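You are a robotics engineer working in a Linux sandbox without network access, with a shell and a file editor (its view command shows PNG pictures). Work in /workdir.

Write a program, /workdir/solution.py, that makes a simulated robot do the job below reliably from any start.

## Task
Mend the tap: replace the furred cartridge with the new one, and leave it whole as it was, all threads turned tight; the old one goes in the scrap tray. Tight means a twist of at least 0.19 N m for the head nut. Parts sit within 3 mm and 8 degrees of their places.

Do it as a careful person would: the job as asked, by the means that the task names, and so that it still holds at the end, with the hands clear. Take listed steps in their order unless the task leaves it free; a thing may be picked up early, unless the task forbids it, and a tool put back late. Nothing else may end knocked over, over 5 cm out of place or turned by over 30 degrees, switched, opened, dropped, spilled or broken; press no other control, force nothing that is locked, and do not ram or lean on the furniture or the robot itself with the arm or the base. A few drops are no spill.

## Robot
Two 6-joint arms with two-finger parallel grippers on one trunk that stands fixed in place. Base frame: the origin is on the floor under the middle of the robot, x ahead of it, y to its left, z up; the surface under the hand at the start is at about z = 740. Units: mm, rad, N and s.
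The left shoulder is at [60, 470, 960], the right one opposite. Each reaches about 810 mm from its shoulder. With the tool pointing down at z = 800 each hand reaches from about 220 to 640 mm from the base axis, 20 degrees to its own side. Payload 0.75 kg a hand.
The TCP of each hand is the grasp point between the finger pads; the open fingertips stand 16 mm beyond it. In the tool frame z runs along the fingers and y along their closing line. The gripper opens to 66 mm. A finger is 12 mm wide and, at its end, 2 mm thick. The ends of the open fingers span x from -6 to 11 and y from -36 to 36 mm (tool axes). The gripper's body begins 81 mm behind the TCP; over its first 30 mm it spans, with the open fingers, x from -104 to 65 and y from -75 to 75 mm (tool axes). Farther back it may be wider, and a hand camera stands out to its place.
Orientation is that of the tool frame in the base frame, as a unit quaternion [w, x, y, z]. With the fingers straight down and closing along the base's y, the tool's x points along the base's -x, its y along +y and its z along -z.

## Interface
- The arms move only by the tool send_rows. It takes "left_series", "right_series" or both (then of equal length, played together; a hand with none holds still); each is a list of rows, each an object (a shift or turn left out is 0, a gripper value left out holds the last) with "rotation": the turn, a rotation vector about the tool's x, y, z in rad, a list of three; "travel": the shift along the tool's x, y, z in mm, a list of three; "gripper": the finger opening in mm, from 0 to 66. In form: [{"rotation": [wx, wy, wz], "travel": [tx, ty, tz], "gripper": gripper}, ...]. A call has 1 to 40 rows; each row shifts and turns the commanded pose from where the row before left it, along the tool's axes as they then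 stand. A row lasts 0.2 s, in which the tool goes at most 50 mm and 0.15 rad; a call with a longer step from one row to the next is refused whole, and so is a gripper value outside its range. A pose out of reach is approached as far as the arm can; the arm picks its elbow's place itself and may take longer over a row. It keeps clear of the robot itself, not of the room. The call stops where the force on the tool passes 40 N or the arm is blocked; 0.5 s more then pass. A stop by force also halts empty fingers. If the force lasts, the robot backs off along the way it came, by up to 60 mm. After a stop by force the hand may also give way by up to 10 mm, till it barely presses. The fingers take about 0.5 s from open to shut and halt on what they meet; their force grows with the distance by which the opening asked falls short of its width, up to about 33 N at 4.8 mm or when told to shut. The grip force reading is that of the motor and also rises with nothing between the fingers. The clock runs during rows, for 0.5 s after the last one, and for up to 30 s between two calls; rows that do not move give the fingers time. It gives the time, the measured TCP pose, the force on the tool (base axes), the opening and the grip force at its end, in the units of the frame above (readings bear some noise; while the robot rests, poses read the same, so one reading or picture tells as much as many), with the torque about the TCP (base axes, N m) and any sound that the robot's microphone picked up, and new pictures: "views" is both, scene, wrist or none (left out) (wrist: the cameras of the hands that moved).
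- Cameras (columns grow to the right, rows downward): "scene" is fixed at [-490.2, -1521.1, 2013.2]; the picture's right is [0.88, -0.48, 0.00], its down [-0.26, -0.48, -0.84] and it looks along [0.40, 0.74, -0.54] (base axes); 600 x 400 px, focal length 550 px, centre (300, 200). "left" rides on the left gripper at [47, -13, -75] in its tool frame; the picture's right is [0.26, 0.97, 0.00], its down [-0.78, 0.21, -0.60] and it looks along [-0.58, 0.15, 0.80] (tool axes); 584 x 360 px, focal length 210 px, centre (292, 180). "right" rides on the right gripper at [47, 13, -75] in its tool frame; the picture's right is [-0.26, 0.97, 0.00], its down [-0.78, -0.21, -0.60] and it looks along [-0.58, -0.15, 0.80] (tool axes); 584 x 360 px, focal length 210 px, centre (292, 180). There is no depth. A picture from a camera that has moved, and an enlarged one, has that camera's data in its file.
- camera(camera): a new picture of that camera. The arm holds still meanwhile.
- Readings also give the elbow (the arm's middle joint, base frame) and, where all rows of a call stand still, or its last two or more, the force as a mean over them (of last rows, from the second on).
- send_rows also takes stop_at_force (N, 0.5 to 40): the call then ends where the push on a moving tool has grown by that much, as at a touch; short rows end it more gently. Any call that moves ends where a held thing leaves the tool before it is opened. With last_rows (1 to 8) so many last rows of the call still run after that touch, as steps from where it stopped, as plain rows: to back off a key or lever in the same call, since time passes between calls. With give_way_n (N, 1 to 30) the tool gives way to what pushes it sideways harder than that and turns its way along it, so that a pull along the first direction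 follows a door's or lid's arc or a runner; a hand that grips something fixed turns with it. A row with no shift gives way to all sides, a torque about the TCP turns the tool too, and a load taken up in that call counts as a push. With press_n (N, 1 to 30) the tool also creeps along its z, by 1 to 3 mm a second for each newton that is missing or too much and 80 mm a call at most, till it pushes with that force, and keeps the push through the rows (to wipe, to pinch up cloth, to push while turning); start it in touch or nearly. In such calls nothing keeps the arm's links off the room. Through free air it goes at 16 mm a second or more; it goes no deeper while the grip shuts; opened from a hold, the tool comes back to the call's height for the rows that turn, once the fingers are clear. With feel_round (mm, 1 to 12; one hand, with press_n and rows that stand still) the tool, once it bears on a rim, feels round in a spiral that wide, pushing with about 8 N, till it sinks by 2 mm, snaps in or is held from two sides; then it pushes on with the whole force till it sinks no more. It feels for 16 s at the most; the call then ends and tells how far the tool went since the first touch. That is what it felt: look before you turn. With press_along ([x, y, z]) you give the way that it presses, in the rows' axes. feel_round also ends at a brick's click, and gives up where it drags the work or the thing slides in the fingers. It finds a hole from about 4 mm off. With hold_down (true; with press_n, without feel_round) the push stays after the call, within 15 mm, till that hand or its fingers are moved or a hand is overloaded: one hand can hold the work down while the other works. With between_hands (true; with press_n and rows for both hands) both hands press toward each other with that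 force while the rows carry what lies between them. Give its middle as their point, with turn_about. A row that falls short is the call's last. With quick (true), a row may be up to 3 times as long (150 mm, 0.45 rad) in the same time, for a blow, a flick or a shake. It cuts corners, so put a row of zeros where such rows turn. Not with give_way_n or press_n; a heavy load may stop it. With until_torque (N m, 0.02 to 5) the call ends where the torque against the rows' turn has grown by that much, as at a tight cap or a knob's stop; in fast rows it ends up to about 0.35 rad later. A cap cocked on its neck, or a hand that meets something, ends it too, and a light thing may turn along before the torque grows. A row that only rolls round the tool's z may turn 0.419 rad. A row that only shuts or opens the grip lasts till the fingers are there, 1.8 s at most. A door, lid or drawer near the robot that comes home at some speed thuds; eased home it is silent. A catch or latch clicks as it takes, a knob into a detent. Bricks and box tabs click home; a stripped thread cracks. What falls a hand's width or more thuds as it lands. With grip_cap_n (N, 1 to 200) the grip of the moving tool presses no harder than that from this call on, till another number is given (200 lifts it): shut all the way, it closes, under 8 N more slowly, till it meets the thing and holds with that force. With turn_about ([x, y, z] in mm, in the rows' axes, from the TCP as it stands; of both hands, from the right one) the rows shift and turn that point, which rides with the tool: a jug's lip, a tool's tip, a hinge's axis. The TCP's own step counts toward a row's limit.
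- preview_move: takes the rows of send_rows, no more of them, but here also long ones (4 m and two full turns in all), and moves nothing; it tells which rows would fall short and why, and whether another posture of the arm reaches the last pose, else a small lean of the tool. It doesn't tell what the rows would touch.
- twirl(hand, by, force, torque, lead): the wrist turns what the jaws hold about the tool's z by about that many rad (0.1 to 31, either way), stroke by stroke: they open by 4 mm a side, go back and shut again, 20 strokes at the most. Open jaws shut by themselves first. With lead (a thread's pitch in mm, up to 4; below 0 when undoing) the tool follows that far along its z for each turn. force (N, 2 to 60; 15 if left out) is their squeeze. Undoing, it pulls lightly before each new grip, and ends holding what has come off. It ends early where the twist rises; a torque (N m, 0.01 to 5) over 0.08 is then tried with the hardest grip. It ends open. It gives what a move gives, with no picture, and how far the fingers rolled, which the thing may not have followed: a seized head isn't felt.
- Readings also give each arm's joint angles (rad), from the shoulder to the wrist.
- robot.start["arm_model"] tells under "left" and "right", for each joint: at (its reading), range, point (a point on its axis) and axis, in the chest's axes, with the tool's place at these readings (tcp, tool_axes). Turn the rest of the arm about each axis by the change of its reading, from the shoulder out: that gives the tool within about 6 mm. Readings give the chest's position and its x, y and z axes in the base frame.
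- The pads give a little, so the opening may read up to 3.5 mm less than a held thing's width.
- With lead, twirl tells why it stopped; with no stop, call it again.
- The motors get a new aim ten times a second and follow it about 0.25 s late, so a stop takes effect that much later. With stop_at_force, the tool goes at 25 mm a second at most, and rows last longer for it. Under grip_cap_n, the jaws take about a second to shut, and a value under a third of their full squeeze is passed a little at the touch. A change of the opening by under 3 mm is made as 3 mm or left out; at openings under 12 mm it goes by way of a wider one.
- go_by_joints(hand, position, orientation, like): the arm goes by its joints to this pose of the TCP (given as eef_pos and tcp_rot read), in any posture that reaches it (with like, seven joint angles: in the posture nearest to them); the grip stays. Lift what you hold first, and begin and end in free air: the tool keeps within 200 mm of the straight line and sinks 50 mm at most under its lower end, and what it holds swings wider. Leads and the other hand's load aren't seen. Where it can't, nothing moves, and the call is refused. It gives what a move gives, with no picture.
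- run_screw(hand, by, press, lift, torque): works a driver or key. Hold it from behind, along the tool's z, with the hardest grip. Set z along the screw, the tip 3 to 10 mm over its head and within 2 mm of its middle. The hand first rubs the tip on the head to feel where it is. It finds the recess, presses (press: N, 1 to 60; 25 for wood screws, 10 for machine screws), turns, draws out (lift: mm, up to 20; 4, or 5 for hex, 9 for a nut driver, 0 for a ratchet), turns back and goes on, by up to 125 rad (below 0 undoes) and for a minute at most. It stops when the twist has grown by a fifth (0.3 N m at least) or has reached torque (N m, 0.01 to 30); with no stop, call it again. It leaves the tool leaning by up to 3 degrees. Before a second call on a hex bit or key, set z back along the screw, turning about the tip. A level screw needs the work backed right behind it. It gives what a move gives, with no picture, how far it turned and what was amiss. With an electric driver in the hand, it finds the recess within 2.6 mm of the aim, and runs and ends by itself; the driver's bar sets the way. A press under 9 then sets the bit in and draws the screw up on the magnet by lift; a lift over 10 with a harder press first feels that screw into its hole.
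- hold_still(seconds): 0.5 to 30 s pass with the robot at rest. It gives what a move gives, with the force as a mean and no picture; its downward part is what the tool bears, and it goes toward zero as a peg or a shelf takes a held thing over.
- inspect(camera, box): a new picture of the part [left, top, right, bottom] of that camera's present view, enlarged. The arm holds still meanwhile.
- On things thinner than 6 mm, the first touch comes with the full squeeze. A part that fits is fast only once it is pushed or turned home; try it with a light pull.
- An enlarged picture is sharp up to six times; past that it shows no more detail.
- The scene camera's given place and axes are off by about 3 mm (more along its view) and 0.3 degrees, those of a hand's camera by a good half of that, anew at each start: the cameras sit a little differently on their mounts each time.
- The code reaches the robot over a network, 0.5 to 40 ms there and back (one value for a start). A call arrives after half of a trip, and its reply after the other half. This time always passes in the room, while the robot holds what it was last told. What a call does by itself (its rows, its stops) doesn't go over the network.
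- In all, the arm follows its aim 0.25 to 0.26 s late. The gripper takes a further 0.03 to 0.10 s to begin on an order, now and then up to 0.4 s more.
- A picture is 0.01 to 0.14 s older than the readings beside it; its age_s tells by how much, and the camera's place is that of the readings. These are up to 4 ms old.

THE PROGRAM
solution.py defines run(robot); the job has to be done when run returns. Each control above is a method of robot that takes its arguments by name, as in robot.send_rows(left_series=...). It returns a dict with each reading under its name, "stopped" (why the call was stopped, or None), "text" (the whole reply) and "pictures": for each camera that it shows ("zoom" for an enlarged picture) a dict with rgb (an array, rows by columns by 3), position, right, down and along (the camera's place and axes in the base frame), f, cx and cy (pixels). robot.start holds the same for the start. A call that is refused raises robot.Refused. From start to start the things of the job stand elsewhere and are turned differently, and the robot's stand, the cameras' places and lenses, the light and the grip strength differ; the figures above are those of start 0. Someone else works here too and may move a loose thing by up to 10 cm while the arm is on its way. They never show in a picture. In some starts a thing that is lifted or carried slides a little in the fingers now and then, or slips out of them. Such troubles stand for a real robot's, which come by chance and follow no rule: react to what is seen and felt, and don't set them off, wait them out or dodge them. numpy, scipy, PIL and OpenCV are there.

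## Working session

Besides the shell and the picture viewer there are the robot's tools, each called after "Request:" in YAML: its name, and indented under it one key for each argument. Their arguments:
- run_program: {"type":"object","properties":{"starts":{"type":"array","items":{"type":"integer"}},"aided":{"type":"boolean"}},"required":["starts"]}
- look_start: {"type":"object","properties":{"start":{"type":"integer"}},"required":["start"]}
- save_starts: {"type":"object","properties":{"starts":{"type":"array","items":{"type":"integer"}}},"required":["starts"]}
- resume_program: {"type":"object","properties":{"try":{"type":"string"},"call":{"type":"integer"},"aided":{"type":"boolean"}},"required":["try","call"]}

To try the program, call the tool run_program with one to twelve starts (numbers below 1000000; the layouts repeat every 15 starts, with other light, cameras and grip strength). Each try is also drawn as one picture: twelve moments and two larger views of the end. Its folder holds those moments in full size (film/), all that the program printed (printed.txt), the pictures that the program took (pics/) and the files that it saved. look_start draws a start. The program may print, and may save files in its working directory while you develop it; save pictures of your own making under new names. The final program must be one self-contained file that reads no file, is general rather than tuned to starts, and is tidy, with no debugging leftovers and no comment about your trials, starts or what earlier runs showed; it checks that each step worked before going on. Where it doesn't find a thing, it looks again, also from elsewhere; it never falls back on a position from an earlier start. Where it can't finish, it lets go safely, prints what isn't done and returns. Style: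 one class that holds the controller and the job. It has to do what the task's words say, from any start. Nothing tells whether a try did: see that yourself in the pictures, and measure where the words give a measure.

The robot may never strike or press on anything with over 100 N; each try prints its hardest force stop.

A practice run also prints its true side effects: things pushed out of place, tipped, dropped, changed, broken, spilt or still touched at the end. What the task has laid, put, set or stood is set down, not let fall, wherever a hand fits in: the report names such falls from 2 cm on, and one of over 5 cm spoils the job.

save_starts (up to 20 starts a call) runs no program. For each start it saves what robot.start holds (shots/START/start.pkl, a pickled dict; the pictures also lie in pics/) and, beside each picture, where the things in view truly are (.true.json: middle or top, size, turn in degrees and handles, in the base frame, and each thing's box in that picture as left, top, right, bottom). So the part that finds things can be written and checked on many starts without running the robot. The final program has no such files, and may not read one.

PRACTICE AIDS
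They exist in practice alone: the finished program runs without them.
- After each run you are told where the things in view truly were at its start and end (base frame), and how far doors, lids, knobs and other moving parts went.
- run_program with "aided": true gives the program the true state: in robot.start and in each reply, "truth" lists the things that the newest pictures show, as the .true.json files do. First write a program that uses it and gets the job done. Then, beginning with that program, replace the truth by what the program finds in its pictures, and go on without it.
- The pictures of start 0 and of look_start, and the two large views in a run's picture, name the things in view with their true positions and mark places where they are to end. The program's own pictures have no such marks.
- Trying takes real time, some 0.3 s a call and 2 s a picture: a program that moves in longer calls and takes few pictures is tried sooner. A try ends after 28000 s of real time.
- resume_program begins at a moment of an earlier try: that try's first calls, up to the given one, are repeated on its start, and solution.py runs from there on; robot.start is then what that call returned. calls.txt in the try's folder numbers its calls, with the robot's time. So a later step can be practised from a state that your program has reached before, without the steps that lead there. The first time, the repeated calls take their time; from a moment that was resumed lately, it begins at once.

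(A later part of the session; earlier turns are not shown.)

```bash
cd /workdir && cat arms.py
```

```text
class TapMender:
    """The controller of both arms, and the job."""

    def __init__(self, robot):
        self.robot = robot
        self.now = dict(robot.start)
        self.views = list(robot.start["pictures"].values())
        self.heard = ""
        self.arms = self.left, self.right = self.make_arm("left"), self.make_arm("right")
        self.cap = self.make_part("cap", CAP, (18, 36.8), (19, 36.8), 145.)
        self.spring = self.make_part("spring", SPRING, (23, 17.6), (16, 17.6), 145.)
        self.nut = self.make_part("nut", NUT, (20, 42.3), (18, 42.3), NUT_FREE_Z, self.spring, 35.)
        self.ring = self.make_part("ring", RING, (3.5, 29), (5, 29), 132.)
        self.old = self.make_part("old cartridge", OLD, (72, 8), (41, 29.5), 86., self.ring, 46.)
        self.new = self.make_part("new cartridge", NEW, (72, 8), (41, 29.5), 86., self.ring, 46.)
        self.parts = [self.cap, self.nut, self.old, self.new, self.spring, self.ring]
        self.nut.pose[2, 3] = NUT_TIGHT_Z
        self.new.pose[:3, 3] = *HOLDER, 4
        self.tray = None
        self.nut_free, self.nut_tight, self.cap_fast, self.spring_felt = False, True, True, False
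        self.upset, self.setbacks = False, 0
        self.chance = np.random.default_rng(0)

    # ----------------------------------------------------------- the parts

    @staticmethod
    def make_part(name, drums, grip, waist, home, carries=None, ledge=0.):
        """Grip and waist are height and width where it is taken, standing and lying; home is its foot's height in the tap."""
        return SimpleNamespace(name=name, drums=drums, grip=grip, waist=waist, home=home, carries=carries, ledge=ledge,
                               pose=stand(UP * home, UP), placed=True, sought=0, finds=[], times_laid=0)

    @staticmethod
    def rider(part):
        """The part that sits loosely on this one's ledge, if any does."""
        rider = part.carries
        if rider and rider.placed == part.placed and np.linalg.norm(rider.pose[:3, 3] - apply(part.pose, UP * part.ledge)) < 6:
            return rider
        return None

    def put(self, part, pose, placed=True):
        """Notes where a part is; one that is held or lost is not placed."""
        rider = self.rider(part)
        part.pose, part.placed = pose, placed
        if rider:
            self.put(rider, nudged(pose, pose[:3, 2] * part.ledge), placed)

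    def lose(self, rider):
        """Notes that a part is no longer on its ledge."""
        self.put(rider, nudged(rider.pose, -20 * UP), False)

    def drums(self, part):
        """The part's shape with its rider on it; the spring has play there, so it only hides things."""
        rider = self.rider(part)
        riding = [drum[:3] + (None, None) if rider is self.spring else drum for drum in rider.drums] if rider else []
        return part.drums + [(bottom + part.ledge, top + part.ledge, *rest) for bottom, top, *rest in riding]

    def size(self, part):
        """Height and radius."""
        return np.max([drum[1:3] for drum in self.drums(part)], 0)

    def top(self, part):
        height, radius = self.size(part)
        return part.pose[2, 3] + max(height * part.pose[2, 2], 0) + radius * np.hypot(*part.pose[:2, 2])

    @staticmethod
    def middle(part):
        return apply(part.pose, UP * part.waist[0])

    @staticmethod
    def stands(part):
        return part.pose[2, 2] > .8

    @staticmethod
    def resting(part, point, axis):
        """The pose at which the part rests on the point, with its axis along the one given."""
        low = min(min(bottom * axis[2], top * axis[2]) - radius * np.hypot(*axis[:2]) for bottom, top, radius, *_ in part.drums)
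        return stand(point - np.r_[axis[:2] * part.waist[0], low], axis)

    def at_rest(self, part, pose):
        """The pose to which the part settles on the ground from this one: standing, upturned or lying."""
        axis = unit(np.round(pose[2, 2]) * UP if abs(pose[2, 2]) > .7 else pose[:3, 2] * [1, 1, 0])
        return self.resting(part, self.ground(apply(pose, UP * part.waist[0])[:2]), axis)

    @staticmethod
    def is_at(part, place):
        return part.placed and np.linalg.norm(part.pose[:2, 3] - place) < 5 and part.pose[2, 2] > .99

    def on_tap(self, part):
        return part.placed and np.linalg.norm(self.middle(part)[:2]) < 25 and self.middle(part)[2] > 100

    def is_fitted(self, part):
        if part is self.spring:
            return self.rider(self.nut) is part
        if part is self.new and part.finds:  # the tap's brass rim looks like it, so a find there has to be gripped first
            return False
        return self.is_at(part, AXIS) and part.pose[2, 3] < part.home + 4.5 and (part is not self.cap or self.cap_fast)

    def over_tray(self, point):
        return self.tray is not None and (np.abs(apply(inverse(self.tray), point)[:2]) < TRAY_HALF - 10).all()

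    def ground(self, place):
        """The point of the table, the tap's plate, the holder or the tray at this place."""
        if (np.abs(place - [50, -160]) < [22, 50]).all():
            return np.r_[place, 22.]
        return np.r_[place, 8. if (np.abs(place) < [50, 60]).all() else 4. * self.over_tray(np.r_[place, 0])]

    # ------------------------------------------------------------ the arms

    def make_arm(self, name):
        start = self.robot.start
        model = start["arm_model"][name]
        chest = frame(start["chest position"], np.array(start["chest axes"]).T)
        axes = np.array(model["axis"])[JOINTS] @ chest[:3, :3].T
        arm = SimpleNamespace(
            name=name, side=1 if name == "left" else -1, hold=None, lean=None, sag=np.zeros(6), barred=[],
            at=np.array(model["at"])[JOINTS], axes=unit(axes), points=apply(chest, np.array(model["point"])[JOINTS]),
            tool=chest @ frame(model["tcp"], np.array(model["tool_axes"]).T),
            limits=np.array(model["range"])[JOINTS].T + [[.12], [-.12]])
        self.read(arm)
        arm.command, arm.q_seen = arm.q.copy(), arm.q.copy()
        arm.mount = inverse(forward(arm, arm.q)[0]) @ camera_frame(start["pictures"][name])
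        self.reset(arm, AXIS)
        return arm

    @staticmethod
    def reset(arm, tap):
        """Begins the arm's calibration afresh, with the tap at that place of the base frame."""
        arm.x = np.zeros(27)
        arm.x[15:18] = arm.points[1] - np.r_[tap, TABLE_Z]
        arm.slop = np.array([1.5, 1.5, 2, 3, 3, 3]) * 1e-3
        arm.cov = np.diag(np.r_[.02, .02, .025, .06, .04, .07, arm.slop, .01, .01, .01,
                                12, 12, 3, .002, .002, .03, 1.5, 1.5, 1.5, .003, .003, .003] ** 2)

    def read(self, arm):
        """Joint angles that agree best with the joint and the pose readings."""
        w, x, y, z = self.now[arm.name + "_tcp_rot"]
        pose = frame(self.now[arm.name + "_eef_pos"], Rotation.from_quat([x, y, z, w]).as_matrix())
        q = np.array(self.now[arm.name + "_joint angles"])[JOINTS]
        at, jacobian = forward(arm, q)
        weight = np.array([.12, .12, .12, 8e-4, 8e-4, 8e-4]) ** -2
        arm.q = q + np.linalg.solve(jacobian.T * weight @ jacobian + np.eye(6) / 6e-4 ** 2,
                                    jacobian.T * weight @ between(at, pose))
        arm.gap = self.now[arm.name + "_finger_gap"]
        arm.lift = self.now[arm.name + "_wrist_force"][2]
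        arm.twist = self.now[arm.name + "_torque"][2]

    def call(self, control, **arguments):
        try:
            reply = getattr(self.robot, control)(**arguments)
        except self.robot.Refused as refusal:
            raise Trouble("a call was refused (%s)" % refusal)
        self.now.update(reply)
        self.heard += "".join(line for line in reply["text"].splitlines() if line.startswith("heard"))
        self.read(self.left)
        self.read(self.right)
        return reply

    def pose(self, arm):
        return true_tool(arm, arm.q)[0]

    def send(self, arm, commands, rest=0, gripper=None, **options):
        """Sends joint commands as rows; returns why the arm was stopped, if it was."""
        rows, last, stopped = [], forward(arm, arm.command)[0], None
        for command in commands:
            way = between(last, forward(arm, command)[0])
            count = int(max(np.linalg.norm(way[:3]) / 40, np.linalg.norm(way[3:]) / .135)) + 1
            for arm.command in np.linspace(arm.command, command, count + 1)[1:]:
                pose = forward(arm, arm.command)[0]
                step, last = inverse(last) @ pose, pose
                rows.append({"travel": step[:3, 3].tolist(), "rotation": rotv(step[:3, :3]).tolist()})
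        single = len(rows) == 1
        rows += [{} for _ in range(rest)]
        if gripper is not None:
            rows[0]["gripper"] = float(gripper)
        while rows and not stopped:
            reply, rows = self.call("send_rows", **{arm.name + "_series": rows[:40]}, **options), rows[40:]
            stopped = reply["stopped"] or ("out of reach" if "out of reach" in reply["text"] else None)
        if stopped and not (single and stopped == "out of reach"):  # a single row that falls short stays in force
            arm.command = arm.q.copy()
        if arm.hold and (arm.gap < arm.hold.gap / 2 or "left the tool" in (stopped or "")):
            part, local, arm.hold = arm.hold.part, arm.hold.local, None
            self.put(part, self.pose(arm) @ local, False)
            raise Trouble("the %s slipped out of the fingers" % part.name)
        return stopped

    def follow(self, arm, path, learn=.5, start=None, friction=FRICTION, **options):
        """Runs along joint waypoints, each joint's command leading by that joint's friction."""
        path, start = np.array(path), arm.q if start is None else start
        steps = np.diff(np.vstack([start, path]), axis=0)
        lead, leads = np.clip((arm.command - start - arm.sag) / friction, -1, 1), []
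        for k in range(len(path)):
            ahead = steps[k:k + 3].sum(0)
            lead = np.where(np.abs(ahead) > 8e-4, np.sign(ahead), lead * .5)
            leads.append(lead)
        stopped = self.send(arm, path + arm.sag + friction * leads, **options)
        if stopped == "out of reach":  # this pose is avoided from now on, and left the way it was come to
            arm.barred.append(self.pose(arm))
            self.send(arm, [np.vstack([start] * 3 + [path])[np.abs(path - arm.q).sum(1).argmin()] + arm.sag])
        if stopped:
            raise Trouble("the %s arm was stopped (%s)" % (arm.name, stopped))
        miss, moved = path[-1] - arm.q, (np.abs(lead) == 1) & (np.abs(path[-1] - start) > 8e-4)
        bend = BEND * (miss[2] - np.clip(miss[2], -.015, .015)) * (arm.q[2] < .9)
        sag = arm.sag + np.clip((miss - bend) * moved * learn, -.008, .008)
        arm.sag = np.clip(sag, -.025, .025)
        arm.command = arm.command - bend - (sag - arm.sag)  # these are no sag but errors in the reckoned command

    def move(self, arm, goal, step=25., within=None, **options):
        """Goes along the straight line to the goal pose, slowly at both ends."""
        path = route(arm, arm.q, goal, step)
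        if path is None:
            raise Trouble("the %s arm cannot reach that far" % arm.name)
        self.follow(arm, path, **options)
        if within:
            self.settle(arm, goal, within)

    def settle(self, arm, goal, within, upright=.5):
        """Takes out the error that friction has left, moving as few joints as will do."""
        weight, friction = np.array([1, 1, upright, 40, 40, 10]), FRICTION
        for tries in range(25):
            pose, jacobian = true_tool(arm, arm.q)
            error, jacobian = between(pose, goal) * weight, jacobian * weight[:, None]
            if np.linalg.norm(error) < within * max(1, tries / 10):
                return
            chosen = []
            while len(chosen) < 6:
                fits = {j: np.linalg.lstsq(jacobian[:, chosen + [j]], error, rcond=None)[0] for j in range(6) if j not in chosen}
                left = {j: np.linalg.norm(error - jacobian[:, chosen + [j]] @ step) for j, step in fits.items()}
                chosen.append(min(left, key=left.get))
                if left[chosen[-1]] < .6 * within:
                    break
            way = np.zeros(6)
            way[chosen] = fits[chosen[-1]] / max(1, np.abs(fits[chosen[-1]]).max() / .06)
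            target = arm.q + way
            self.follow(arm, [target], friction=friction)
            overshoot = np.maximum((arm.q - target) * np.sign(way) - .002, 0)  # a joint that bears little load has less friction
            friction = np.maximum(friction - .5 * overshoot * (tries > 0), .15 * FRICTION)
        raise Trouble("the %s hand does not get to its place" % arm.name)

    def lower(self, arm, goal, push=5., step=3.):
        """Goes straight down in short steps till something bears the hand up; returns its height over the goal."""
        height, free, sags = self.pose(arm)[2, 3] - goal[2, 3], [], [arm.sag.copy()]
        last = solve(arm, nudged(goal, UP * height), arm.q)[0]
        while height > -3 * step - 3:
            height -= step
            target = solve(arm, nudged(goal, UP * height), last)[0]
            self.follow(arm, [target], learn=.3, start=last)
            last = target
            sags.append(arm.sag.copy())
            if arm.lift > (np.median(free[-5:]) + push if len(free) >= 2 else 20):
                arm.sag = sags[max(len(sags) - 3, 0)]
                break
            free.append(arm.lift)
        return self.pose(arm)[2, 3] - goal[2, 3]

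    def shift(self, arm, up=0., turn=0., roll=0., aside=0., rows=1, **options):
        """Raises the command as it stands, so that a push that is there stays; turn and the wrist's roll are anticlockwise."""
        way = solve(arm, nudged(self.pose(arm), np.r_[UP * up + aside, UP * turn]), arm.q)[0] - arm.q
        way[5] += arm.side * roll
        return self.send(arm, np.linspace(arm.command, arm.command + way, rows + 1)[1:], **options)

    def relax(self, arm):
        self.send(arm, [arm.q + arm.sag])

    def grip(self, arm, opening):
        self.send(arm, [], rest=1, gripper=opening)
```

```bash
cd /workdir && sed -n 1,80p geo.py && grep -n "def coil" -A16 vis.py && grep -n "def lathe" -A45 vis.py && grep -n "^def fit" -A75 vis.py
```

```text
"""Mends a tap with two arms: takes off cap, nut and ring, swaps the cartridge, and builds the tap up again.

Each arm first learns where its hand truly is by fitting the outlines of the tap to its camera's pictures. Every part is
looked at before it is gripped, in the fingers, and after it has been set down. The next step always follows from what is
known about the parts, so that one that has slipped or was moved is searched for, picked up, and fitted after all.
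"""
from collections import Counter
from functools import lru_cache, partial
from itertools import dropwhile
from types import SimpleNamespace

import cv2
import numpy as np
from scipy.spatial.transform import Rotation

# Places are given in the tap's frame: its origin is on the table under the tap's axis, its axes are the base's.
UP = np.array([0., 0., 1.])
TABLE_Z = 740.
CARRY_Z = 230.
AXIS = np.zeros(2)
HOLDER = np.array([50., -135.])  # the new cartridge's seat in the holder that is fixed beside the tap
TRAY_HALF = np.array([70., 55.])
LEAD = 2.5 / (2 * np.pi)  # of the nut's thread, per radian
NUT_TIGHT_Z, NUT_FREE_Z = 110., 117.5  # of the nut's lower rim

# Upright posts that enclose the tap's body, its spout, and the holder of the new cartridge: x, y, radius, bottom, top.
BODY = [(0, 0, 24, 0, 120), (0, 0, 38, 0, 25)]
SPOUT = [(-35, 0, 16, 55, 94), (-55, 0, 16, 65, 98), (-75, 0, 16, 67, 100), (-95, 0, 17, 58, 100)]
BLOCK = [(50, -132, 27, 0, 22), (50, -160, 25, 0, 22), (50, -188, 27, 0, 22)]

# Places whose views cover the table in a search.
LOOKOUTS = np.array([(-50, -150), (-50, 0), (-50, 150), (10, -270), (0, 260), (-150, -70), (-150, 90), (-130, -290),
                     (-20, -410), (100, -90), (100, 100)], float)

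JOINTS = [0, 1, 3, 4, 5, 6]  # those of the readings that move
FRICTION = np.array([6., 13., 11., 4., 4., 5.5]) * 1e-3  # how far each joint trails its command
BEND = np.array([0, -.5, 1, 0, -.5, 0])  # a joint motion that hardly moves the hand of a nearly stretched arm
PAD = np.array([3., 0., 6.])  # the middle of the finger pads, in tool axes
LEANS = (-.6, .85)  # how far the hand may lean backwards and forwards
TRIES = 8
SEEN = .68  # the rating of a fit from which a part counts as seen

# The parts as stacks of drums: bottom, top, radius, and the kinds of edge that the side and the ends show.
CAP = [(0, 35.4, 19.5, "steel", "metal"), (35.4, 37.4, 17.5, None, "any"), (37.4, 37.4, 6.9, None, "dot"), (0, 0, 16, None, "dark")]
NUT = [(.5, 35.5, 21.5, "steel", "metal"), (35.5, 43.3, 14.8, "any", "any"), (.5, .5, 17.5, None, "dark")]
SPRING = [(0, 22, 8.7, "steel", "any")]
RING = [(0, 9.5, 15.4, "cream", "cream"), (9.5, 9.5, 6.3, None, "any")]
STEM = [(46.5, 89.5, 4.3, "steel", "any"), (89.5, 91, 2.8, None, "any")]
OLD = [(0, 36, 12, "green", None), (36, 46.5, 15.5, "green", "green")] + STEM
SEALS = [(z - .7, z + .7, 12.2, "seal", "seal") for z in (7.5, 25.5)]
NEW = [(0, 36, 12, "gold", None), (36, 46, 15.5, "gold", "brass")] + SEALS + STEM

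# Streaks of light on a part's side: from which to which strength they count, and how much.
STREAKS = {"cap": (1.2, 2.8, .4), "nut": (3., 7., .6)}


class Trouble(Exception):
    """A step has not worked."""


# ---------------------------------------------------------------- geometry

def rotm(v):
    angle = np.linalg.norm(v)
    if angle < 1e-12:
        return np.eye(3)
    x, y, z = np.asarray(v) / angle
    k = np.array([[0, -z, y], [z, 0, -x], [-y, x, 0]])
    return np.eye(3) + np.sin(angle) * k + (1 - np.cos(angle)) * k @ k


def rotv(rot):
    return Rotation.from_matrix(rot).as_rotvec()


def frame(position, rot):
    pose = np.eye(4)
    u, _, vt = np.linalg.svd(rot)
    pose[:3, :3], pose[:3, 3] = u @ vt, position
    return pose
147:def coil(pose, eye):
148-    """Outline of both edges of the spring's wire on the side towards the eye; seen from its end, of the end turn."""
149-    eye = apply(inverse(pose), eye)
150-    if abs(unit(eye)[2]) > .8:
151-        turn, height = np.linspace(-3, 3, 20), np.full(20, 21.1 if eye[2] > 0 else .9)
152-    else:
153-        turn, height = (each.ravel() for each in np.meshgrid(np.linspace(-1, 1, 7), 3.3 + 3.85 * np.arange(5)))
154-        height = height + .61 * turn
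155-    angle = np.arctan2(eye[1], eye[0]) + turn
156-    outs = np.c_[np.cos(angle), np.sin(angle), 0 * angle]
157-    points, normals = across(7.8 * outs + height[:, None] * UP, np.cross(UP, outs), UP + outs, eye)
158-    normals = np.vstack([normals, -normals])
159-    return "wire", apply(pose, np.vstack([points, points]) + .9 * normals), normals @ pose[:3, :3].T
160-
161-
162-def behind_fingers(points, eye, tool, gap):
163-    rays = apply(inverse(tool), eye + unit(points - eye)[:, None] * np.arange(10., 130., 1.5)[:, None])
122:def lathe(drums, pose, eye):
123-    """Outlines of a stack of drums (bottom, top, radius, edge kinds of its side and of its ends) along pose's z."""
124-    eye, found = apply(inverse(pose), eye), []
125-    for bottom, top, radius, side, end in drums:
126-        if abs(pose[2, 2]) > .85:  # upright, a shiny side only mirrors the table and a seal hardly shows
127-            side, end = {"steel": ("any", end), "gold": ("any", end), "seal": (None, None)}.get(side, (side, end))
128-        near, far = (top, bottom) if eye[2] > top else (bottom, top)
129-        if end:
130-            found.append((end if abs(eye[2] - far) > top - bottom else side or end, *circle(UP * near, radius, eye)))
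131-        if side and np.hypot(*eye[:2]) > radius:
132-            found.append((side, *circle(UP * far, radius, eye)))
133-            heights = np.arange(bottom + 1.5, top, 4.)[:, None] * UP
134-            for turn in np.arccos(radius / np.hypot(*eye[:2])) * np.array([1, -1]):
135-                out = rotm(UP * turn) @ unit(eye * [1, 1, 0])
136-                found.append((side, *across(heights + radius * out, UP, out, eye)))
137-    out = []
138-    for kind, points, normals in found:
139-        rays = (points + .3 * normals)[:, None] + unit(eye - points)[:, None] * np.arange(1., 100.)[:, None]
140-        height, radial = rays[..., 2], np.hypot(rays[..., 0], rays[..., 1])
141-        inside = [(height > bottom) & (height < top) & (radial < radius - .2) for bottom, top, radius, *_ in drums]
142-        seen = ~np.any(inside, (0, 2))
143-        out.append((kind, apply(pose, points[seen]), normals[seen] @ pose[:3, :3].T))
144-    return out
145-
146-
147-def coil(pose, eye):
148-    """Outline of both edges of the spring's wire on the side towards the eye; seen from its end, of the end turn."""
149-    eye = apply(inverse(pose), eye)
150-    if abs(unit(eye)[2]) > .8:
151-        turn, height = np.linspace(-3, 3, 20), np.full(20, 21.1 if eye[2] > 0 else .9)
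152-    else:
153-        turn, height = (each.ravel() for each in np.meshgrid(np.linspace(-1, 1, 7), 3.3 + 3.85 * np.arange(5)))
154-        height = height + .61 * turn
155-    angle = np.arctan2(eye[1], eye[0]) + turn
156-    outs = np.c_[np.cos(angle), np.sin(angle), 0 * angle]
157-    points, normals = across(7.8 * outs + height[:, None] * UP, np.cross(UP, outs), UP + outs, eye)
158-    normals = np.vstack([normals, -normals])
159-    return "wire", apply(pose, np.vstack([points, points]) + .9 * normals), normals @ pose[:3, :3].T
160-
161-
162-def behind_fingers(points, eye, tool, gap):
163-    rays = apply(inverse(tool), eye + unit(points - eye)[:, None] * np.arange(10., 130., 1.5)[:, None])
164-    x, y, back = np.abs(rays[..., 0] - 3), np.abs(rays[..., 1]) - gap / 2, 19 - rays[..., 2]
165-    before = np.arange(10., 130., 1.5) < np.linalg.norm(points - eye, axis=1)[:, None]
166-    return (before & (back > 0) & (x < 5 + .1 * back + .1 * y) & (y > .05 * back) & (y < 3 + .7 * back)).any(1)
167-
263:def fit(picture, camera, outlines, pivot, spread, chance, rounds=1):
264-    """Lays outlines(camera) on the picture's edges by a step about the pivot that has the prior covariance spread."""
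265-    def seen_from(view):
266-        return [outline for outline in outlines(view) if len(outline[1])]
267-
268-    fits, around = [], np.zeros(6)
269-    for k in range(rounds):
270-        step = rough_step(picture, camera, seen_from(camera), pivot, spread * (.3 if k % 2 else 1), around * (k % 2), chance)
271-        for wide in ((), (7., 4.))[:rounds]:
272-            fits.append(refine(picture, camera, seen_from, pivot, spread, step, wide + (2.5, 1.5, 1., 1.)))
273-        best = max(fits, key=lambda found: found.score)
274-        around = best.step
275-    return best
276-
277-
278-def streaks(picture, camera, pose, drum):
279-    """How much the light varies round a drum's side in streaks along its axis, as it does on shiny metal."""
280-    eye, (bottom, top, radius) = apply(inverse(pose), camera[:3, 3]), drum[:3]
281-    angle, z = np.meshgrid(np.arctan2(eye[1], eye[0]) + np.linspace(-1, 1, 41), np.linspace(bottom + 5, top - 5, 12))
282-    side = apply(pose, np.dstack([radius * np.cos(angle), radius * np.sin(angle), z]))
283-    colours = sample(picture, project(picture, camera, side))[0]
284-    return np.abs(np.diff(np.log(light(colours) + 8).mean(0))).sum()
285-
286-
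287-def top_view(picture, camera, low, high, height, cell):
288-    """The picture as seen from straight above on a level plane; rows run along x, columns along y."""
289-    x, y = np.meshgrid(np.arange(low[0], high[0], cell), np.arange(low[1], high[1], cell), indexing="ij")
290-    return sample(picture, project(picture, camera, np.dstack([x, y, np.full(x.shape, height)])))
291-
292-
293-def correlate(image, kernel):
294-    return cv2.filter2D(image.astype(np.float32), -1, kernel.astype(np.float32), borderType=cv2.BORDER_CONSTANT)
295-
296-
297-def blob(image):
298-    return cv2.GaussianBlur(image, (0, 0), 3.5) - cv2.GaussianBlur(image, (0, 0), 12)
299-
300-
301-def large_areas(mask):
302-    """Those parts of a mask that are too wide to be a part of the tap."""
303-    solid = cv2.morphologyEx(mask.astype(np.uint8), cv2.MORPH_CLOSE, np.ones((3, 3)))
304-    wide = cv2.morphologyEx(solid, cv2.MORPH_OPEN, cv2.getStructuringElement(cv2.MORPH_ELLIPSE, (33, 33)))
305-    return cv2.dilate(wide, np.ones((3, 3))) > 0
306-
307-
308-def slab_scores(picture, camera, colour, half, turn, height, low, high, cell=2.5):
309-    """For each place on the table, how well a coloured rectangle on bare wood fits there."""
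310-    colours, inside = top_view(picture, camera, low, high, height, cell)
311-    x, y = np.mgrid[-110:110.1:cell, -110:110.1:cell]
312-    beyond = (np.abs(np.dstack([x, y]) @ rotm(UP * turn)[:2, :2]) - half).max(-1)
313-    slab, margin = beyond < 0, (beyond >= 0) & (beyond < 20)
314-    own, bare = colour(colours) * inside, wood(colours) * (1 - colour(colours)) * inside
315-    return (correlate(own, 1. * slab - margin) + correlate(bare, .3 * margin - .5 * slab)) / slab.sum()
316-
317-
318-def peak(score, low, cell=2.5):
319-    return low + cell * np.array(np.unravel_index(score.argmax(), score.shape))
320-
321-
```

```bash
cd /workdir && cat dbg.py off.py b23.py sol_set.py set.json; ls runs | tail -30
```

```text
import zlib,pickle,os,sys,json,traceback,numpy as np,cv2
import tap
from tap import *
np.set_printoptions(precision=1,suppress=True,linewidth=200)
TRUE={'cap':'push cap','nut':'head nut','ring':'thrust ring','old cartridge':'furred cartridge','new cartridge':'new cartridge','spring':'return spring'}
def draw(pic,cam,lines,reach=1.):
    im=pic['rgb'][:,:,::-1].copy()
    def dots(P,col):
        for a in project(pic,cam,P):
            if np.abs(a).max()<2000: cv2.circle(im,tuple(np.round(a*16).astype(int)),14,col,-1,cv2.LINE_AA,4)
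    for k,P,N in lines:
        if len(P): dots(P,(0,0,255)); dots(find_edges(pic,cam,k,P,N,reach)[0],(0,255,0))
    return im
class Debug:
    ncall=0; fits=None; ticks=None; tag='pic'; origin=None; logf=None
    def log(s,*a):
        with open('log.txt','a') as f: print(f'#{s.ncall}',*a,file=f)
    def note(s,*a): print(f'#{s.ncall}',*a); s.log('!!',*a)
    def call(s,control,**kw):
        r=super().call(control,**kw); s.ncall+=1
        if not hasattr(s,'trace'): s.trace=[]
        s.trace.append(dict(n=s.ncall,control=control,kw=kw,r={k:v for k,v in r.items() if k!='pictures'},ql=s.left.q.copy(),qr=s.right.q.copy(),cl=s.left.command.copy(),cr=s.right.command.copy(),xl=s.left.x.copy(),xr=s.right.x.copy(),sl=s.left.sag.copy(),sr=s.right.sag.copy()))
        s.snap()
        if r.get('stopped'): s.log('STOP',r['stopped'][:90])
        for l in r['text'].split('\n'):
            if l.startswith('heard'): s.log(l)
        if control in('inspect','camera'):
            p=list(r['pictures'].values())[0]; s.lastpic=p
            if kw['camera']!='scene':
                arm=getattr(s,kw['camera']); os.makedirs('shots',exist_ok=True); h=arm.hold
                pickle.dump(dict(pic={k:v for k,v in p.items() if k not in('smooth','rgb')},png=cv2.imencode('.png',p['rgb'])[1],cam=true_camera(arm,arm.q),tool=s.pose(arm),gap=arm.gap,arm=arm.name,truth=r.get('truth'),origin=s.origin,tray=s.tray,
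                    hold=h and (h.part.name,h.local),parts={q.name:(q.pose.copy(),q.placed,s.rider(q) and s.rider(q).name) for q in s.parts}),open(f'shots/{s.ncall:04d}_{s.tag}.pkl','wb'))
                if control=='camera': s.img(p['rgb'][:,:,::-1].copy(),s.tag)
        return r
    def img(s,im,tag):
        os.makedirs('dbg',exist_ok=True); cv2.imwrite(f'dbg/{s.ncall:04d}_{tag}.jpg',im,[1,90])
    def match(s,arm,picture,outlines,pivot,spread,*a,**k):
        r=super().match(arm,picture,outlines,pivot,spread,*a,**k); s.found=r
        view=inverse(r.motion)@true_camera(arm,arm.q); im=lambda: draw(picture,view,outlines(view[:3,3]))
        if s.fits is None: s.img(im(),s.tag)
        else: s.fits.append((r,im))
        return r
    def sight(s,arm,*a):
        tool=s.pose(arm); s.tag='sight'; ok=super().sight(arm,*a); d=between(tool,s.pose(arm)); s.tag='pic'
        (s.log if ok or any(p.sought for p in s.parts) else s.note)(f'sight {arm.name[0]} at {tool[:3,3].round()} ok={ok} good={s.found.good} whole={s.found.whole:.2f} shift={d[:3]} rot={np.degrees(d[3:])}'); return ok
    def examine(s,arm,part,guesses):
        s.tag=('held_' if arm.hold else 'at_' if part.placed else 'find_')+part.name[:3]; s.fits=[]; r=super().examine(arm,part,guesses)
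        f,im=min(zip(s.fits,guesses*2),key=lambda e:np.abs(e[0][0].motion@e[1].pose-r.pose).sum())[0]; s.fits=None; s.img(im(),s.tag); R=s.pose(arm)[:3,:3] if arm.hold else np.eye(3)
        bad=r.rating<SEEN; big=(bad or np.linalg.norm(f.step[:3])>9 or np.linalg.norm(f.step[3:])>.25) and (part.placed or arm.hold) and len(guesses) in(1,4)
        t=s.truth(part.name); tr='' if not t or s.origin is None else f" true {np.array(t['centre'])-s.origin} tilt {t['tilt']}"
        (s.note if big else s.log)(s.tag,f'r={r.rating:.2f}{"B"*r.bare} step={R.T@f.step[:3]} {np.degrees(R.T@f.step[3:]).round()} at {apply(r.pose,UP*part.waist[0]).round()} ax {np.round(r.pose[:3,2]*10)}')
        s.log('     ',f'w={f.whole:.2f} sh={f.share:.2f} su={f.surprise:.1f} guess {guesses[0].pivot} gap={arm.gap}',tr); s.tag='pic'; return r
    def search(s,part):
        super().search(part); t=s.truth(part.name)
        s.note('FOUND',part.name[:3],apply(part.pose,UP*max(d[1] for d in part.drums)/2).round(),np.round(part.pose[:3,2]*10),t and s.origin is not None and (np.array(t['centre'])-s.origin,t['tilt']))
    def locate_tray(s,arm):
        old=s.tray; s.tag='tray'; r=super().locate_tray(arm); s.tag='pic'
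        t=s.truth('scrap tray'); e=(s.tray[:2,3]-(np.array(t['centre'])-s.origin)[:2]) if t and r else np.zeros(2)
        (s.note if np.linalg.norm(e)>14 else s.log)('tray',r,s.tray is not None and s.tray[:2,3],'err',e,t and r and (np.degrees(np.arctan2(s.tray[1,0],s.tray[0,0]))-t['yaw']+90)%180-90); return r
    def show(s,arm,tag=''):
        s.log(f"t={s.now['time']:.0f} {tag} {arm.name[0]} p={s.pose(arm)[:3,3]} Fz={arm.lift} Tz={arm.twist} gap={arm.gap} q={arm.q.round(2).tolist()}")
    def follow(s,arm,*a,**k):
        super().follow(arm,*a,**k)
        if s.ticks is not None:
            e=between(s.tgoal,s.pose(arm)); s.ticks.append(f'{e[2]:.0f}({e[0]:.0f},{e[1]:.0f}|{arm.lift:.0f})')
    def lower(s,arm,goal,*a,**k):
        s.ticks=[]; s.tgoal=goal; r=None
        try: r=super().lower(arm,goal,*a,**k); return r
        finally: s.log('lower',' '.join(s.ticks[-6:]),'->',r and np.round(r,1)); s.ticks=None
    def check_hold(s,arm):
        a=arm.hold.slide; r=super().check_hold(arm)
        if abs(arm.hold.slide-a)>5: s.note('slide',arm.hold.part.name[:3],round(arm.hold.slide))
        return r
    def close_on(s,arm,part,*a):
        try: super().close_on(arm,part,*a)
        finally: s.show(arm,'close '+part.name)
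    def let_go(s,arm,*a,**k):
        s.show(arm,'let go '+arm.hold.part.name); super().let_go(arm,*a,**k)
    def end_stroke(s,arm,*a):
        s.show(arm,'stroke'); super().end_stroke(arm,*a)
    def attempt(s,action):
        name=getattr(action,'func',action).__name__+' '+' '.join(a.name for a in getattr(action,'args',[]))
        s.log(f"==== {name} t={s.now['time']:.0f}")
        def go():
            try: action()
            except Trouble as e:
                s.log(brief(e)); print(f'#{s.ncall}',str(e)[4:60],'|','>'.join(brief(e).split(' in ')[-1].split('>')[:5])); raise
        import contextlib,io
        out=io.StringIO()
        with contextlib.redirect_stdout(out): super().attempt(go)
        print(''.join(l for l in out.getvalue().splitlines(1) if not l.startswith('Trouble')),end='')
    def snap(s):
        s.trace[-1]['state']=zlib.compress(pickle.dumps({k:v for k,v in s.__dict__.items() if k not in('robot','trace','lastpic','now','ticks','views','fits')}),1)
    def dump(s): pickle.dump(dict(trace=getattr(s,'trace',[]),left=s.left,right=s.right,start=s.robot.start),open('trace.pkl','wb'))
    @classmethod
    def resume(c,robot,run,n):
        d=pickle.load(open(f'/workdir/runs/{run}/trace.pkl','rb')); s=c.__new__(c); t=[t for t in d['trace'] if t['n']==n][0]
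        now={}
        for u in d['trace']:
            if u['n']<=n: now.update(u['r'])
        now.update(robot.start); s.now=now; s.robot=robot; s.__dict__.update(pickle.loads(zlib.decompress(t['state']))); robot.start=d['start']
        return s
    def truth(s,name):
        for t in s.now.get('truth') or []:
            if t['name']==TRUE.get(name,name): return t
def brief(e):
    tb=[f.name for f in traceback.extract_tb(e.__traceback__) if f.filename.endswith('tap.py')]
    return f'{type(e).__name__}: {e} in {">".join(tb)}'
# offline stand-in: a TapMender whose arm sees a saved shot
import glob,pickle,sys,time,re,numpy as np,cv2,tap
from tap import *
from dbg import draw,TRUE
cv2.setNumThreads(1)
np.set_printoptions(precision=1,suppress=True,linewidth=200)
START=pickle.load(open('/workdir/shots/0/start.pkl','rb'))
def load(f):
    d=pickle.load(open(f,'rb')); d['pic']['rgb']=cv2.imdecode(d['png'],1); d['f']=f; return d
tap.true_camera=lambda arm,q,x=None: arm.cam
class Off(TapMender):
    def __init__(s,d):
        super().__init__(SimpleNamespace(start=START)); s.d=d; s.arm=a=getattr(s,d['arm']); a.cam=d['cam']; a.gap=d['gap']
        for q in s.parts: q.pose,q.placed=d["parts"][q.name][:2]
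        s.tray=d['tray'] if np.ndim(d['tray'])==2 else None; s.part={q.name[:3]:q for q in s.parts}
        if d['origin'] is not None:
            for b in s.arms: b.x[15:17]=b.points[1,:2]-d['origin'][:2]
    def pose(s,arm): return s.d['tool']
    def enlarge(s,*a,**k): return s.d['pic']
    def whole_view(s,*a): return s.d['pic']
    def true(s,part):
        for t in s.d['truth'] or []:
            if t['name']==TRUE[part.name]: return np.array(t['centre'])-s.d['origin'],t['tilt'],t['yaw']
    def overlay(s,part,pose): return draw(s.d['pic'],s.d['cam'],lathe(s.drums(part),pose,s.d['cam'][:3,3]))
def montage(ims,cols,out='/tmp/a.png',scale=1.):
    h=max(i.shape[0] for i in ims); w=max(i.shape[1] for i in ims); rows=-(-len(ims)//cols); M=np.zeros((rows*h,cols*w,3),np.uint8)
    for k,i in enumerate(ims): M[k//cols*h:k//cols*h+i.shape[0],k%cols*w:k%cols*w+i.shape[1]]=i
    cv2.imwrite(out,cv2.resize(M,None,fx=scale,fy=scale,interpolation=cv2.INTER_AREA))
def label(im,t):
    im=np.ascontiguousarray(im); cv2.rectangle(im,(0,0),(8*len(t),16),(0,0,0),-1); cv2.putText(im,t,(2,12),0,.42,(0,255,255),1); return im
from off import *
from multiprocessing import Pool
def job(f):
    d=load(f); t=[t for t in d['truth'] or [] if t['name']=='scrap tray']
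    if not t or d['origin'] is None or np.ndim(d['tray'])!=2: return None
    c=(np.array(t[0]['centre'])-d['origin'])[:2]; s=Off(d); e0=np.linalg.norm(s.tray[:2,3]-c); ok=s.locate_tray(s.arm)
    return f,bool(d['hold']),ok,e0,np.linalg.norm(s.tray[:2,3]-c)
if __name__=='__main__':
    F=[f for f in sorted(glob.glob('runs/*/shots/*tray.pkl')) if f[5:8]>='041']
    R=[r for r in Pool(2).map(job,F) if r]; print(len(R))
    for r in R:
        if not r[2] or r[4]>6: print(r)
import sys,os; sys.path.insert(0,'/workdir')
from dbg import *
CFG=json.load(open('/workdir/set.json'))
class J(Debug,TapMender):
    def attempt(s,a):
        if s.ncall>CFG['limit']: raise RuntimeError('enough')
        super().attempt(a)
def run(robot):
    now=robot.start; robot.start=pickle.load(open(f"/workdir/shots/{CFG['start']}/start.pkl",'rb'))
    s=J(robot); s.origin=np.array(CFG['tap']+[740.]); s.now.update({k:v for k,v in now.items() if k!='pictures'})
    for arm in s.arms:
        s.read(arm); arm.command=arm.q.copy(); n=arm.name
        s.call('go_by_joints',hand=n,position=list(s.now[n+'_eef_pos']),orientation=list(s.now[n+'_tcp_rot']),like=list(s.now[n+'_joint angles']))
    exec(CFG['code'])
    try: s.run(); print('calls',s.ncall)
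    except Exception as e:
        s.note(brief(e)); s.log(traceback.format_exc())
    finally: s.dump()
{"start": 305, "tap": [396, -40], "limit": 200, "code": "\ns.old.pose=stand(np.r_[-20,200,4.],UP); s.new.pose=stand(UP*86,UP); s.cap.pose=stand(np.r_[-69,-157,0.],UP)\ns.spring.pose=s.resting(s.spring,np.r_[-155,-119,0.],np.r_[0,-1.,0]); s.cap_fast=False\ns.nut.pose=s.resting(s.nut,np.r_[-110,0,0.],np.r_[1,0.,0]); s.nut.placed=False; s.nut_tight=False\n"}049_start311
050_start305
052_start305
053_start305
054_start305
055_start305
056_start216
056_start217
056_start218
056_start219
056_start220
056_start221
056_start222
056_start223
056_start224
056_start225
056_start226
056_start227
057_start400
057_start401
057_start402
057_start403
057_start404
057_start405
057_start406
057_start407
057_start408
057_start409
057_start410
057_start411
```

```bash
cd /workdir && ls runs/*/shots/*_at_nut.pkl | wc -l; ls runs/*/shots/*_at_nut.pkl | cut -d/ -f2 | cut -d_ -f1 | sort | uniq -c; cat runs/057_start411/pics/398_zoom.json; cat sol_dbg.py; cat sol_stage.py; grep -n "^def refine" -A48 vis.py; grep -n "^def rough_step" -A30 vis.py; grep -n "^def camera_frame" -A5 *.py | head -8; grep -n "^def stand" -A8 geo.py
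```

```text
892
      2 019
     14 022
      7 023
     17 024
     14 025
     10 027
     16 028
     18 029
     27 031
     38 032
     29 033
     24 034
     23 035
     39 036
     81 039
      8 040
    101 042
     92 043
      6 044
      5 046
     96 047
     96 048
      8 050
      1 054
     13 055
    107 056
{"position": [342.0, -303.4, 892.2], "right": [-0.7768, 0.6274, 0.0541], "down": [0.4735, 0.5253, 0.7071], "along": [0.4152, 0.5748, -0.7051], "f": 371.6, "cx": 307.1, "cy": 319.2, "age_s": 0.086}import sys,os; sys.path.insert(0,'/workdir')
from dbg import *
class J(Debug,TapMender): pass
def run(robot):
    s=J(robot)
    t=s.truth('cap'); s.origin=t and np.array(t['centre'])*[1,1,0]+[0,0,740]
    try: s.run(); print('calls',s.ncall)
    except Exception as e:
        s.note(brief(e)); s.log(traceback.format_exc())
    finally: s.dump()
import sys,os; sys.path.insert(0,'/workdir')
from dbg import *
CFG=json.load(open('/workdir/stage.json'))
class J(Debug,TapMender):
    def scan(s,*a):
        if s.ncall>1300: raise RuntimeError('too long')
        return super().scan(*a)
    fuse=None; plan=(); trick=None
    def flipping(s,part): return s.plan.get('flip')==part.name and abs(part.pose[2,2])<.5
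    def flip(s,part): part.pose=stand(apply(part.pose,UP*2*part.waist[0]),-part.pose[:3,2])
    def grips(s,arm,part):
        f=s.flipping(part) and arm.hold is None
        if f: s.flip(part)
        try: return super().grips(arm,part)
        finally:
            if f: s.flip(part)
    def check_hold(s,arm): return not getattr(arm.hold,'fake',0) and super().check_hold(arm)
    def let_go(s,arm,pose=None):
        h=arm.hold; super().let_go(arm,pose)
        if getattr(h,'fake',0):
            if s.stands(h.part): s.plan.pop('flip'); s.put(h.part,h.part.pose,False); raise Trouble('staged flip')
            s.flip(h.part)
    def close_on(s,arm,part):
        f=s.flipping(part)
        if f: s.flip(part)
        s.close_on2(arm,part); arm.hold.fake=f
    def close_on2(s,arm,part):
        s.count=getattr(s,'count',Counter()); s.count[part.name[:3]]+=1; key=part.name[:3]+str(s.count[part.name[:3]])
        up=s.plan.get('slid',{}).get(key,0)
        if up: s.move(arm,nudged(s.pose(arm),UP*up),6.,.8); s.note('STAGED slide',key,up)
        super().close_on(arm,part); s.fuse=None
        if up: arm.hold.local=inverse(s.pose(arm))@nudged(s.pose(arm)@arm.hold.local,UP*up)
        v=s.plan.get(key)
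        if v is not None and not isinstance(v,list): s.fuse=v
    def take(s,arm,part):
        super().take(arm,part); v=s.plan.get(part.name[:3]+str(s.count[part.name[:3]]))
        if isinstance(v,list):   # [x,y,z,lean change]: tip the part over there and drop it from z
            x,y,z,dl=v; h,l=attitude(s.pose(arm)); s.make_way(arm); P=np.array([x,y,0.]); s.travel(arm,s.hub(arm,P)); b=s.bearing(arm,P)
            s.travel(arm,tool_frame(P+UP*(z+30),b,l+dl)); s.move(arm,tool_frame(P+UP*z,b,l+dl)); s.drop(arm)
    def drop(s,arm):
        h=arm.hold; arm.hold=None; s.note('STAGED drop',h.part.name[:3],'from',(s.pose(arm)@h.local)[:3,3].round())
        s.grip(arm,min(arm.gap+8,66)); s.send(arm,[],rest=2); s.put(h.part,s.pose(arm)@h.local,False); raise Trouble('    staged')
    def follow(s,arm,path,*a,**k):
        if arm.hold and s.fuse is not None:
            P=np.array([s.pose(arm)[:3,3]]+[true_tool(arm,q)[0][:3,3] for q in path]); d=np.cumsum(np.linalg.norm(np.diff(P,axis=0),axis=1))
            if d[-1]>s.fuse:
                n=int(np.argmax(d>s.fuse))+1; s.fuse=None; super().follow(arm,path[:n],*a,**k); s.drop(arm)
            s.fuse-=d[-1]
        super().follow(arm,path,*a,**k)
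    def put_on(s,part):
        key='mv'+part.name[:3]
        if key in s.plan:
            d=s.plan.pop(key); s.put(part,nudged(part.pose,np.r_[d,0])); s.note('STAGED belief',key,d)
        super().put_on(part)
    def feel_ring(s,arm,grip):
        super().feel_ring(arm,grip)
        if s.plan.pop('deep',0): s.move(arm,nudged(s.pose(arm),-6*UP),3.); s.note('STAGED deep')
def stage(s,robot):
    t=s.truth('cap'); key=min(CFG,key=lambda k:np.abs(np.array(CFG[k]['eef'])-robot.start['right_eef_pos']-0).sum()+np.abs(np.array(CFG[k]['tap'])-t['centre'][:2]).sum())
    s.plan=CFG[key]['plan']; s.origin=np.array(t['centre'])*[1,1,0]+[0,0,740]
def run(robot):
    s=J(robot); stage(s,robot)
    try: s.run(); print('calls',s.ncall)
    except Exception as e:
        s.note(brief(e)); s.log(traceback.format_exc())
    finally: s.dump()
232:def refine(picture, camera, outlines, pivot, spread, step, reaches):
233-    """Improves the step by the edges found within ever smaller reaches of the outlines, and rates the result."""
234-    belief, information, good = np.linalg.inv(spread), np.zeros((6, 6)), []
235-    for reach in reaches:
236-        view = inverse(motion(pivot, step)) @ camera
237-        lines = outlines(view)
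238-        if not lines:
239-            break
240-        points, places, normals, errors = map(np.concatenate, zip(*(find_edges(picture, view, *line, reach) for line in lines)))
241-        loose = 2 * max(1., reach / 1.5, reach - 1.5)
242-        for _ in range(4):
243-            moved = apply(motion(pivot, step), points)
244-            local = (moved - camera[:3, 3]) @ camera[:3, :3]
245-            flat = local[:, :2] / local[:, 2:]
246-            miss = ((flat - places) * normals).sum(1) / errors
247-            pull = np.c_[normals, -(flat * normals).sum(1)] @ camera[:3, :3].T / (local[:, 2] * errors)[:, None]
248-            jacobian = np.c_[pull, np.cross(moved - pivot - step[:3], pull)]
249-            weight = (loose * (1 + (miss / loose) ** 2)) ** -2
250-            information = jacobian.T @ (jacobian * weight[:, None])
251-            step = step - np.linalg.solve(information + belief, jacobian.T @ (weight * miss) + belief @ step)
252-        good = places[np.abs(miss) < 2] * picture["f"]
253-    telling = [line for line in lines if line[0] != "any"]
254-    supports = [evidence(picture, camera, [line], pivot, step[None], .8)[0] for line in telling]
255-    support, unseen = sum(supports), [line[0] for line, each in zip(telling, supports) if each < .15 * len(line[1])]
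256-    in_view = sum(sample(picture, project(picture, view, line[1])[None])[1].sum() for line in lines)
257-    return SimpleNamespace(step=step, motion=motion(pivot, step), spread=np.linalg.inv(information + belief),
258-                           good=len(good), extent=area(good), whole=len(good) / (in_view + 5), unseen=unseen,
259-                           share=support / (sum(len(line[1]) for line in telling) + 5),
260-                           score=len(good) + 1.5 * support, surprise=np.sqrt(step @ belief @ step))
261-
262-
263-def fit(picture, camera, outlines, pivot, spread, chance, rounds=1):
264-    """Lays outlines(camera) on the picture's edges by a step about the pivot that has the prior covariance spread."""
265-    def seen_from(view):
266-        return [outline for outline in outlines(view) if len(outline[1])]
267-
268-    fits, around = [], np.zeros(6)
269-    for k in range(rounds):
270-        step = rough_step(picture, camera, seen_from(camera), pivot, spread * (.3 if k % 2 else 1), around * (k % 2), chance)
271-        for wide in ((), (7., 4.))[:rounds]:
272-            fits.append(refine(picture, camera, seen_from, pivot, spread, step, wide + (2.5, 1.5, 1., 1.)))
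273-        best = max(fits, key=lambda found: found.score)
274-        around = best.step
275-    return best
276-
277-
278-def streaks(picture, camera, pose, drum):
279-    """How much the light varies round a drum's side in streaks along its axis, as it does on shiny metal."""
280-    eye, (bottom, top, radius) = apply(inverse(pose), camera[:3, 3]), drum[:3]
217:def rough_step(picture, camera, lines, pivot, spread, around, chance):
218-    """The step near the one given that lays most of the lines on fitting edges, by ever finer random trials."""
219-    belief, draws = np.linalg.inv(spread), chance.multivariate_normal(np.zeros(6), spread, 7000) * 1.4
220-    steps = around + np.vstack([np.zeros(6), draws[:3000]])
221-    for k, (width, shrink) in enumerate(((4., .4), (2.5, .2), (1.8, .1), (1.2, .04), (.8, 0.))):
222-        score = evidence(picture, camera, lines, pivot, steps, width) - .2 * (steps @ belief * steps).sum(1)
223-        best = steps[np.argsort(-score)[:20]]
224-        steps = np.vstack([best, np.repeat(best, 40, 0) + shrink * draws[3000 + 800 * k:][:800]])
225-    return steps[0]
226-
227-
228-def area(pixels):
229-    return cv2.contourArea(cv2.convexHull(pixels.astype(np.float32))) if len(pixels) > 2 else 0.
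230-
231-
232-def refine(picture, camera, outlines, pivot, spread, step, reaches):
233-    """Improves the step by the edges found within ever smaller reaches of the outlines, and rates the result."""
234-    belief, information, good = np.linalg.inv(spread), np.zeros((6, 6)), []
235-    for reach in reaches:
236-        view = inverse(motion(pivot, step)) @ camera
237-        lines = outlines(view)
238-        if not lines:
239-            break
240-        points, places, normals, errors = map(np.concatenate, zip(*(find_edges(picture, view, *line, reach) for line in lines)))
241-        loose = 2 * max(1., reach / 1.5, reach - 1.5)
242-        for _ in range(4):
243-            moved = apply(motion(pivot, step), points)
244-            local = (moved - camera[:3, 3]) @ camera[:3, :3]
245-            flat = local[:, :2] / local[:, 2:]
246-            miss = ((flat - places) * normals).sum(1) / errors
247-            pull = np.c_[normals, -(flat * normals).sum(1)] @ camera[:3, :3].T / (local[:, 2] * errors)[:, None]
core.py:110:def camera_frame(picture):
core.py-111-    return frame(picture["position"], np.array([picture["right"], picture["down"], picture["along"]]).T)
core.py-112-
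core.py-113-
core.py-114-def project(picture, camera, points):
core.py-115-    local = (np.asarray(points, float) - camera[:3, 3]) @ camera[:3, :3]
--
solution.py:208:def camera_frame(picture):
```

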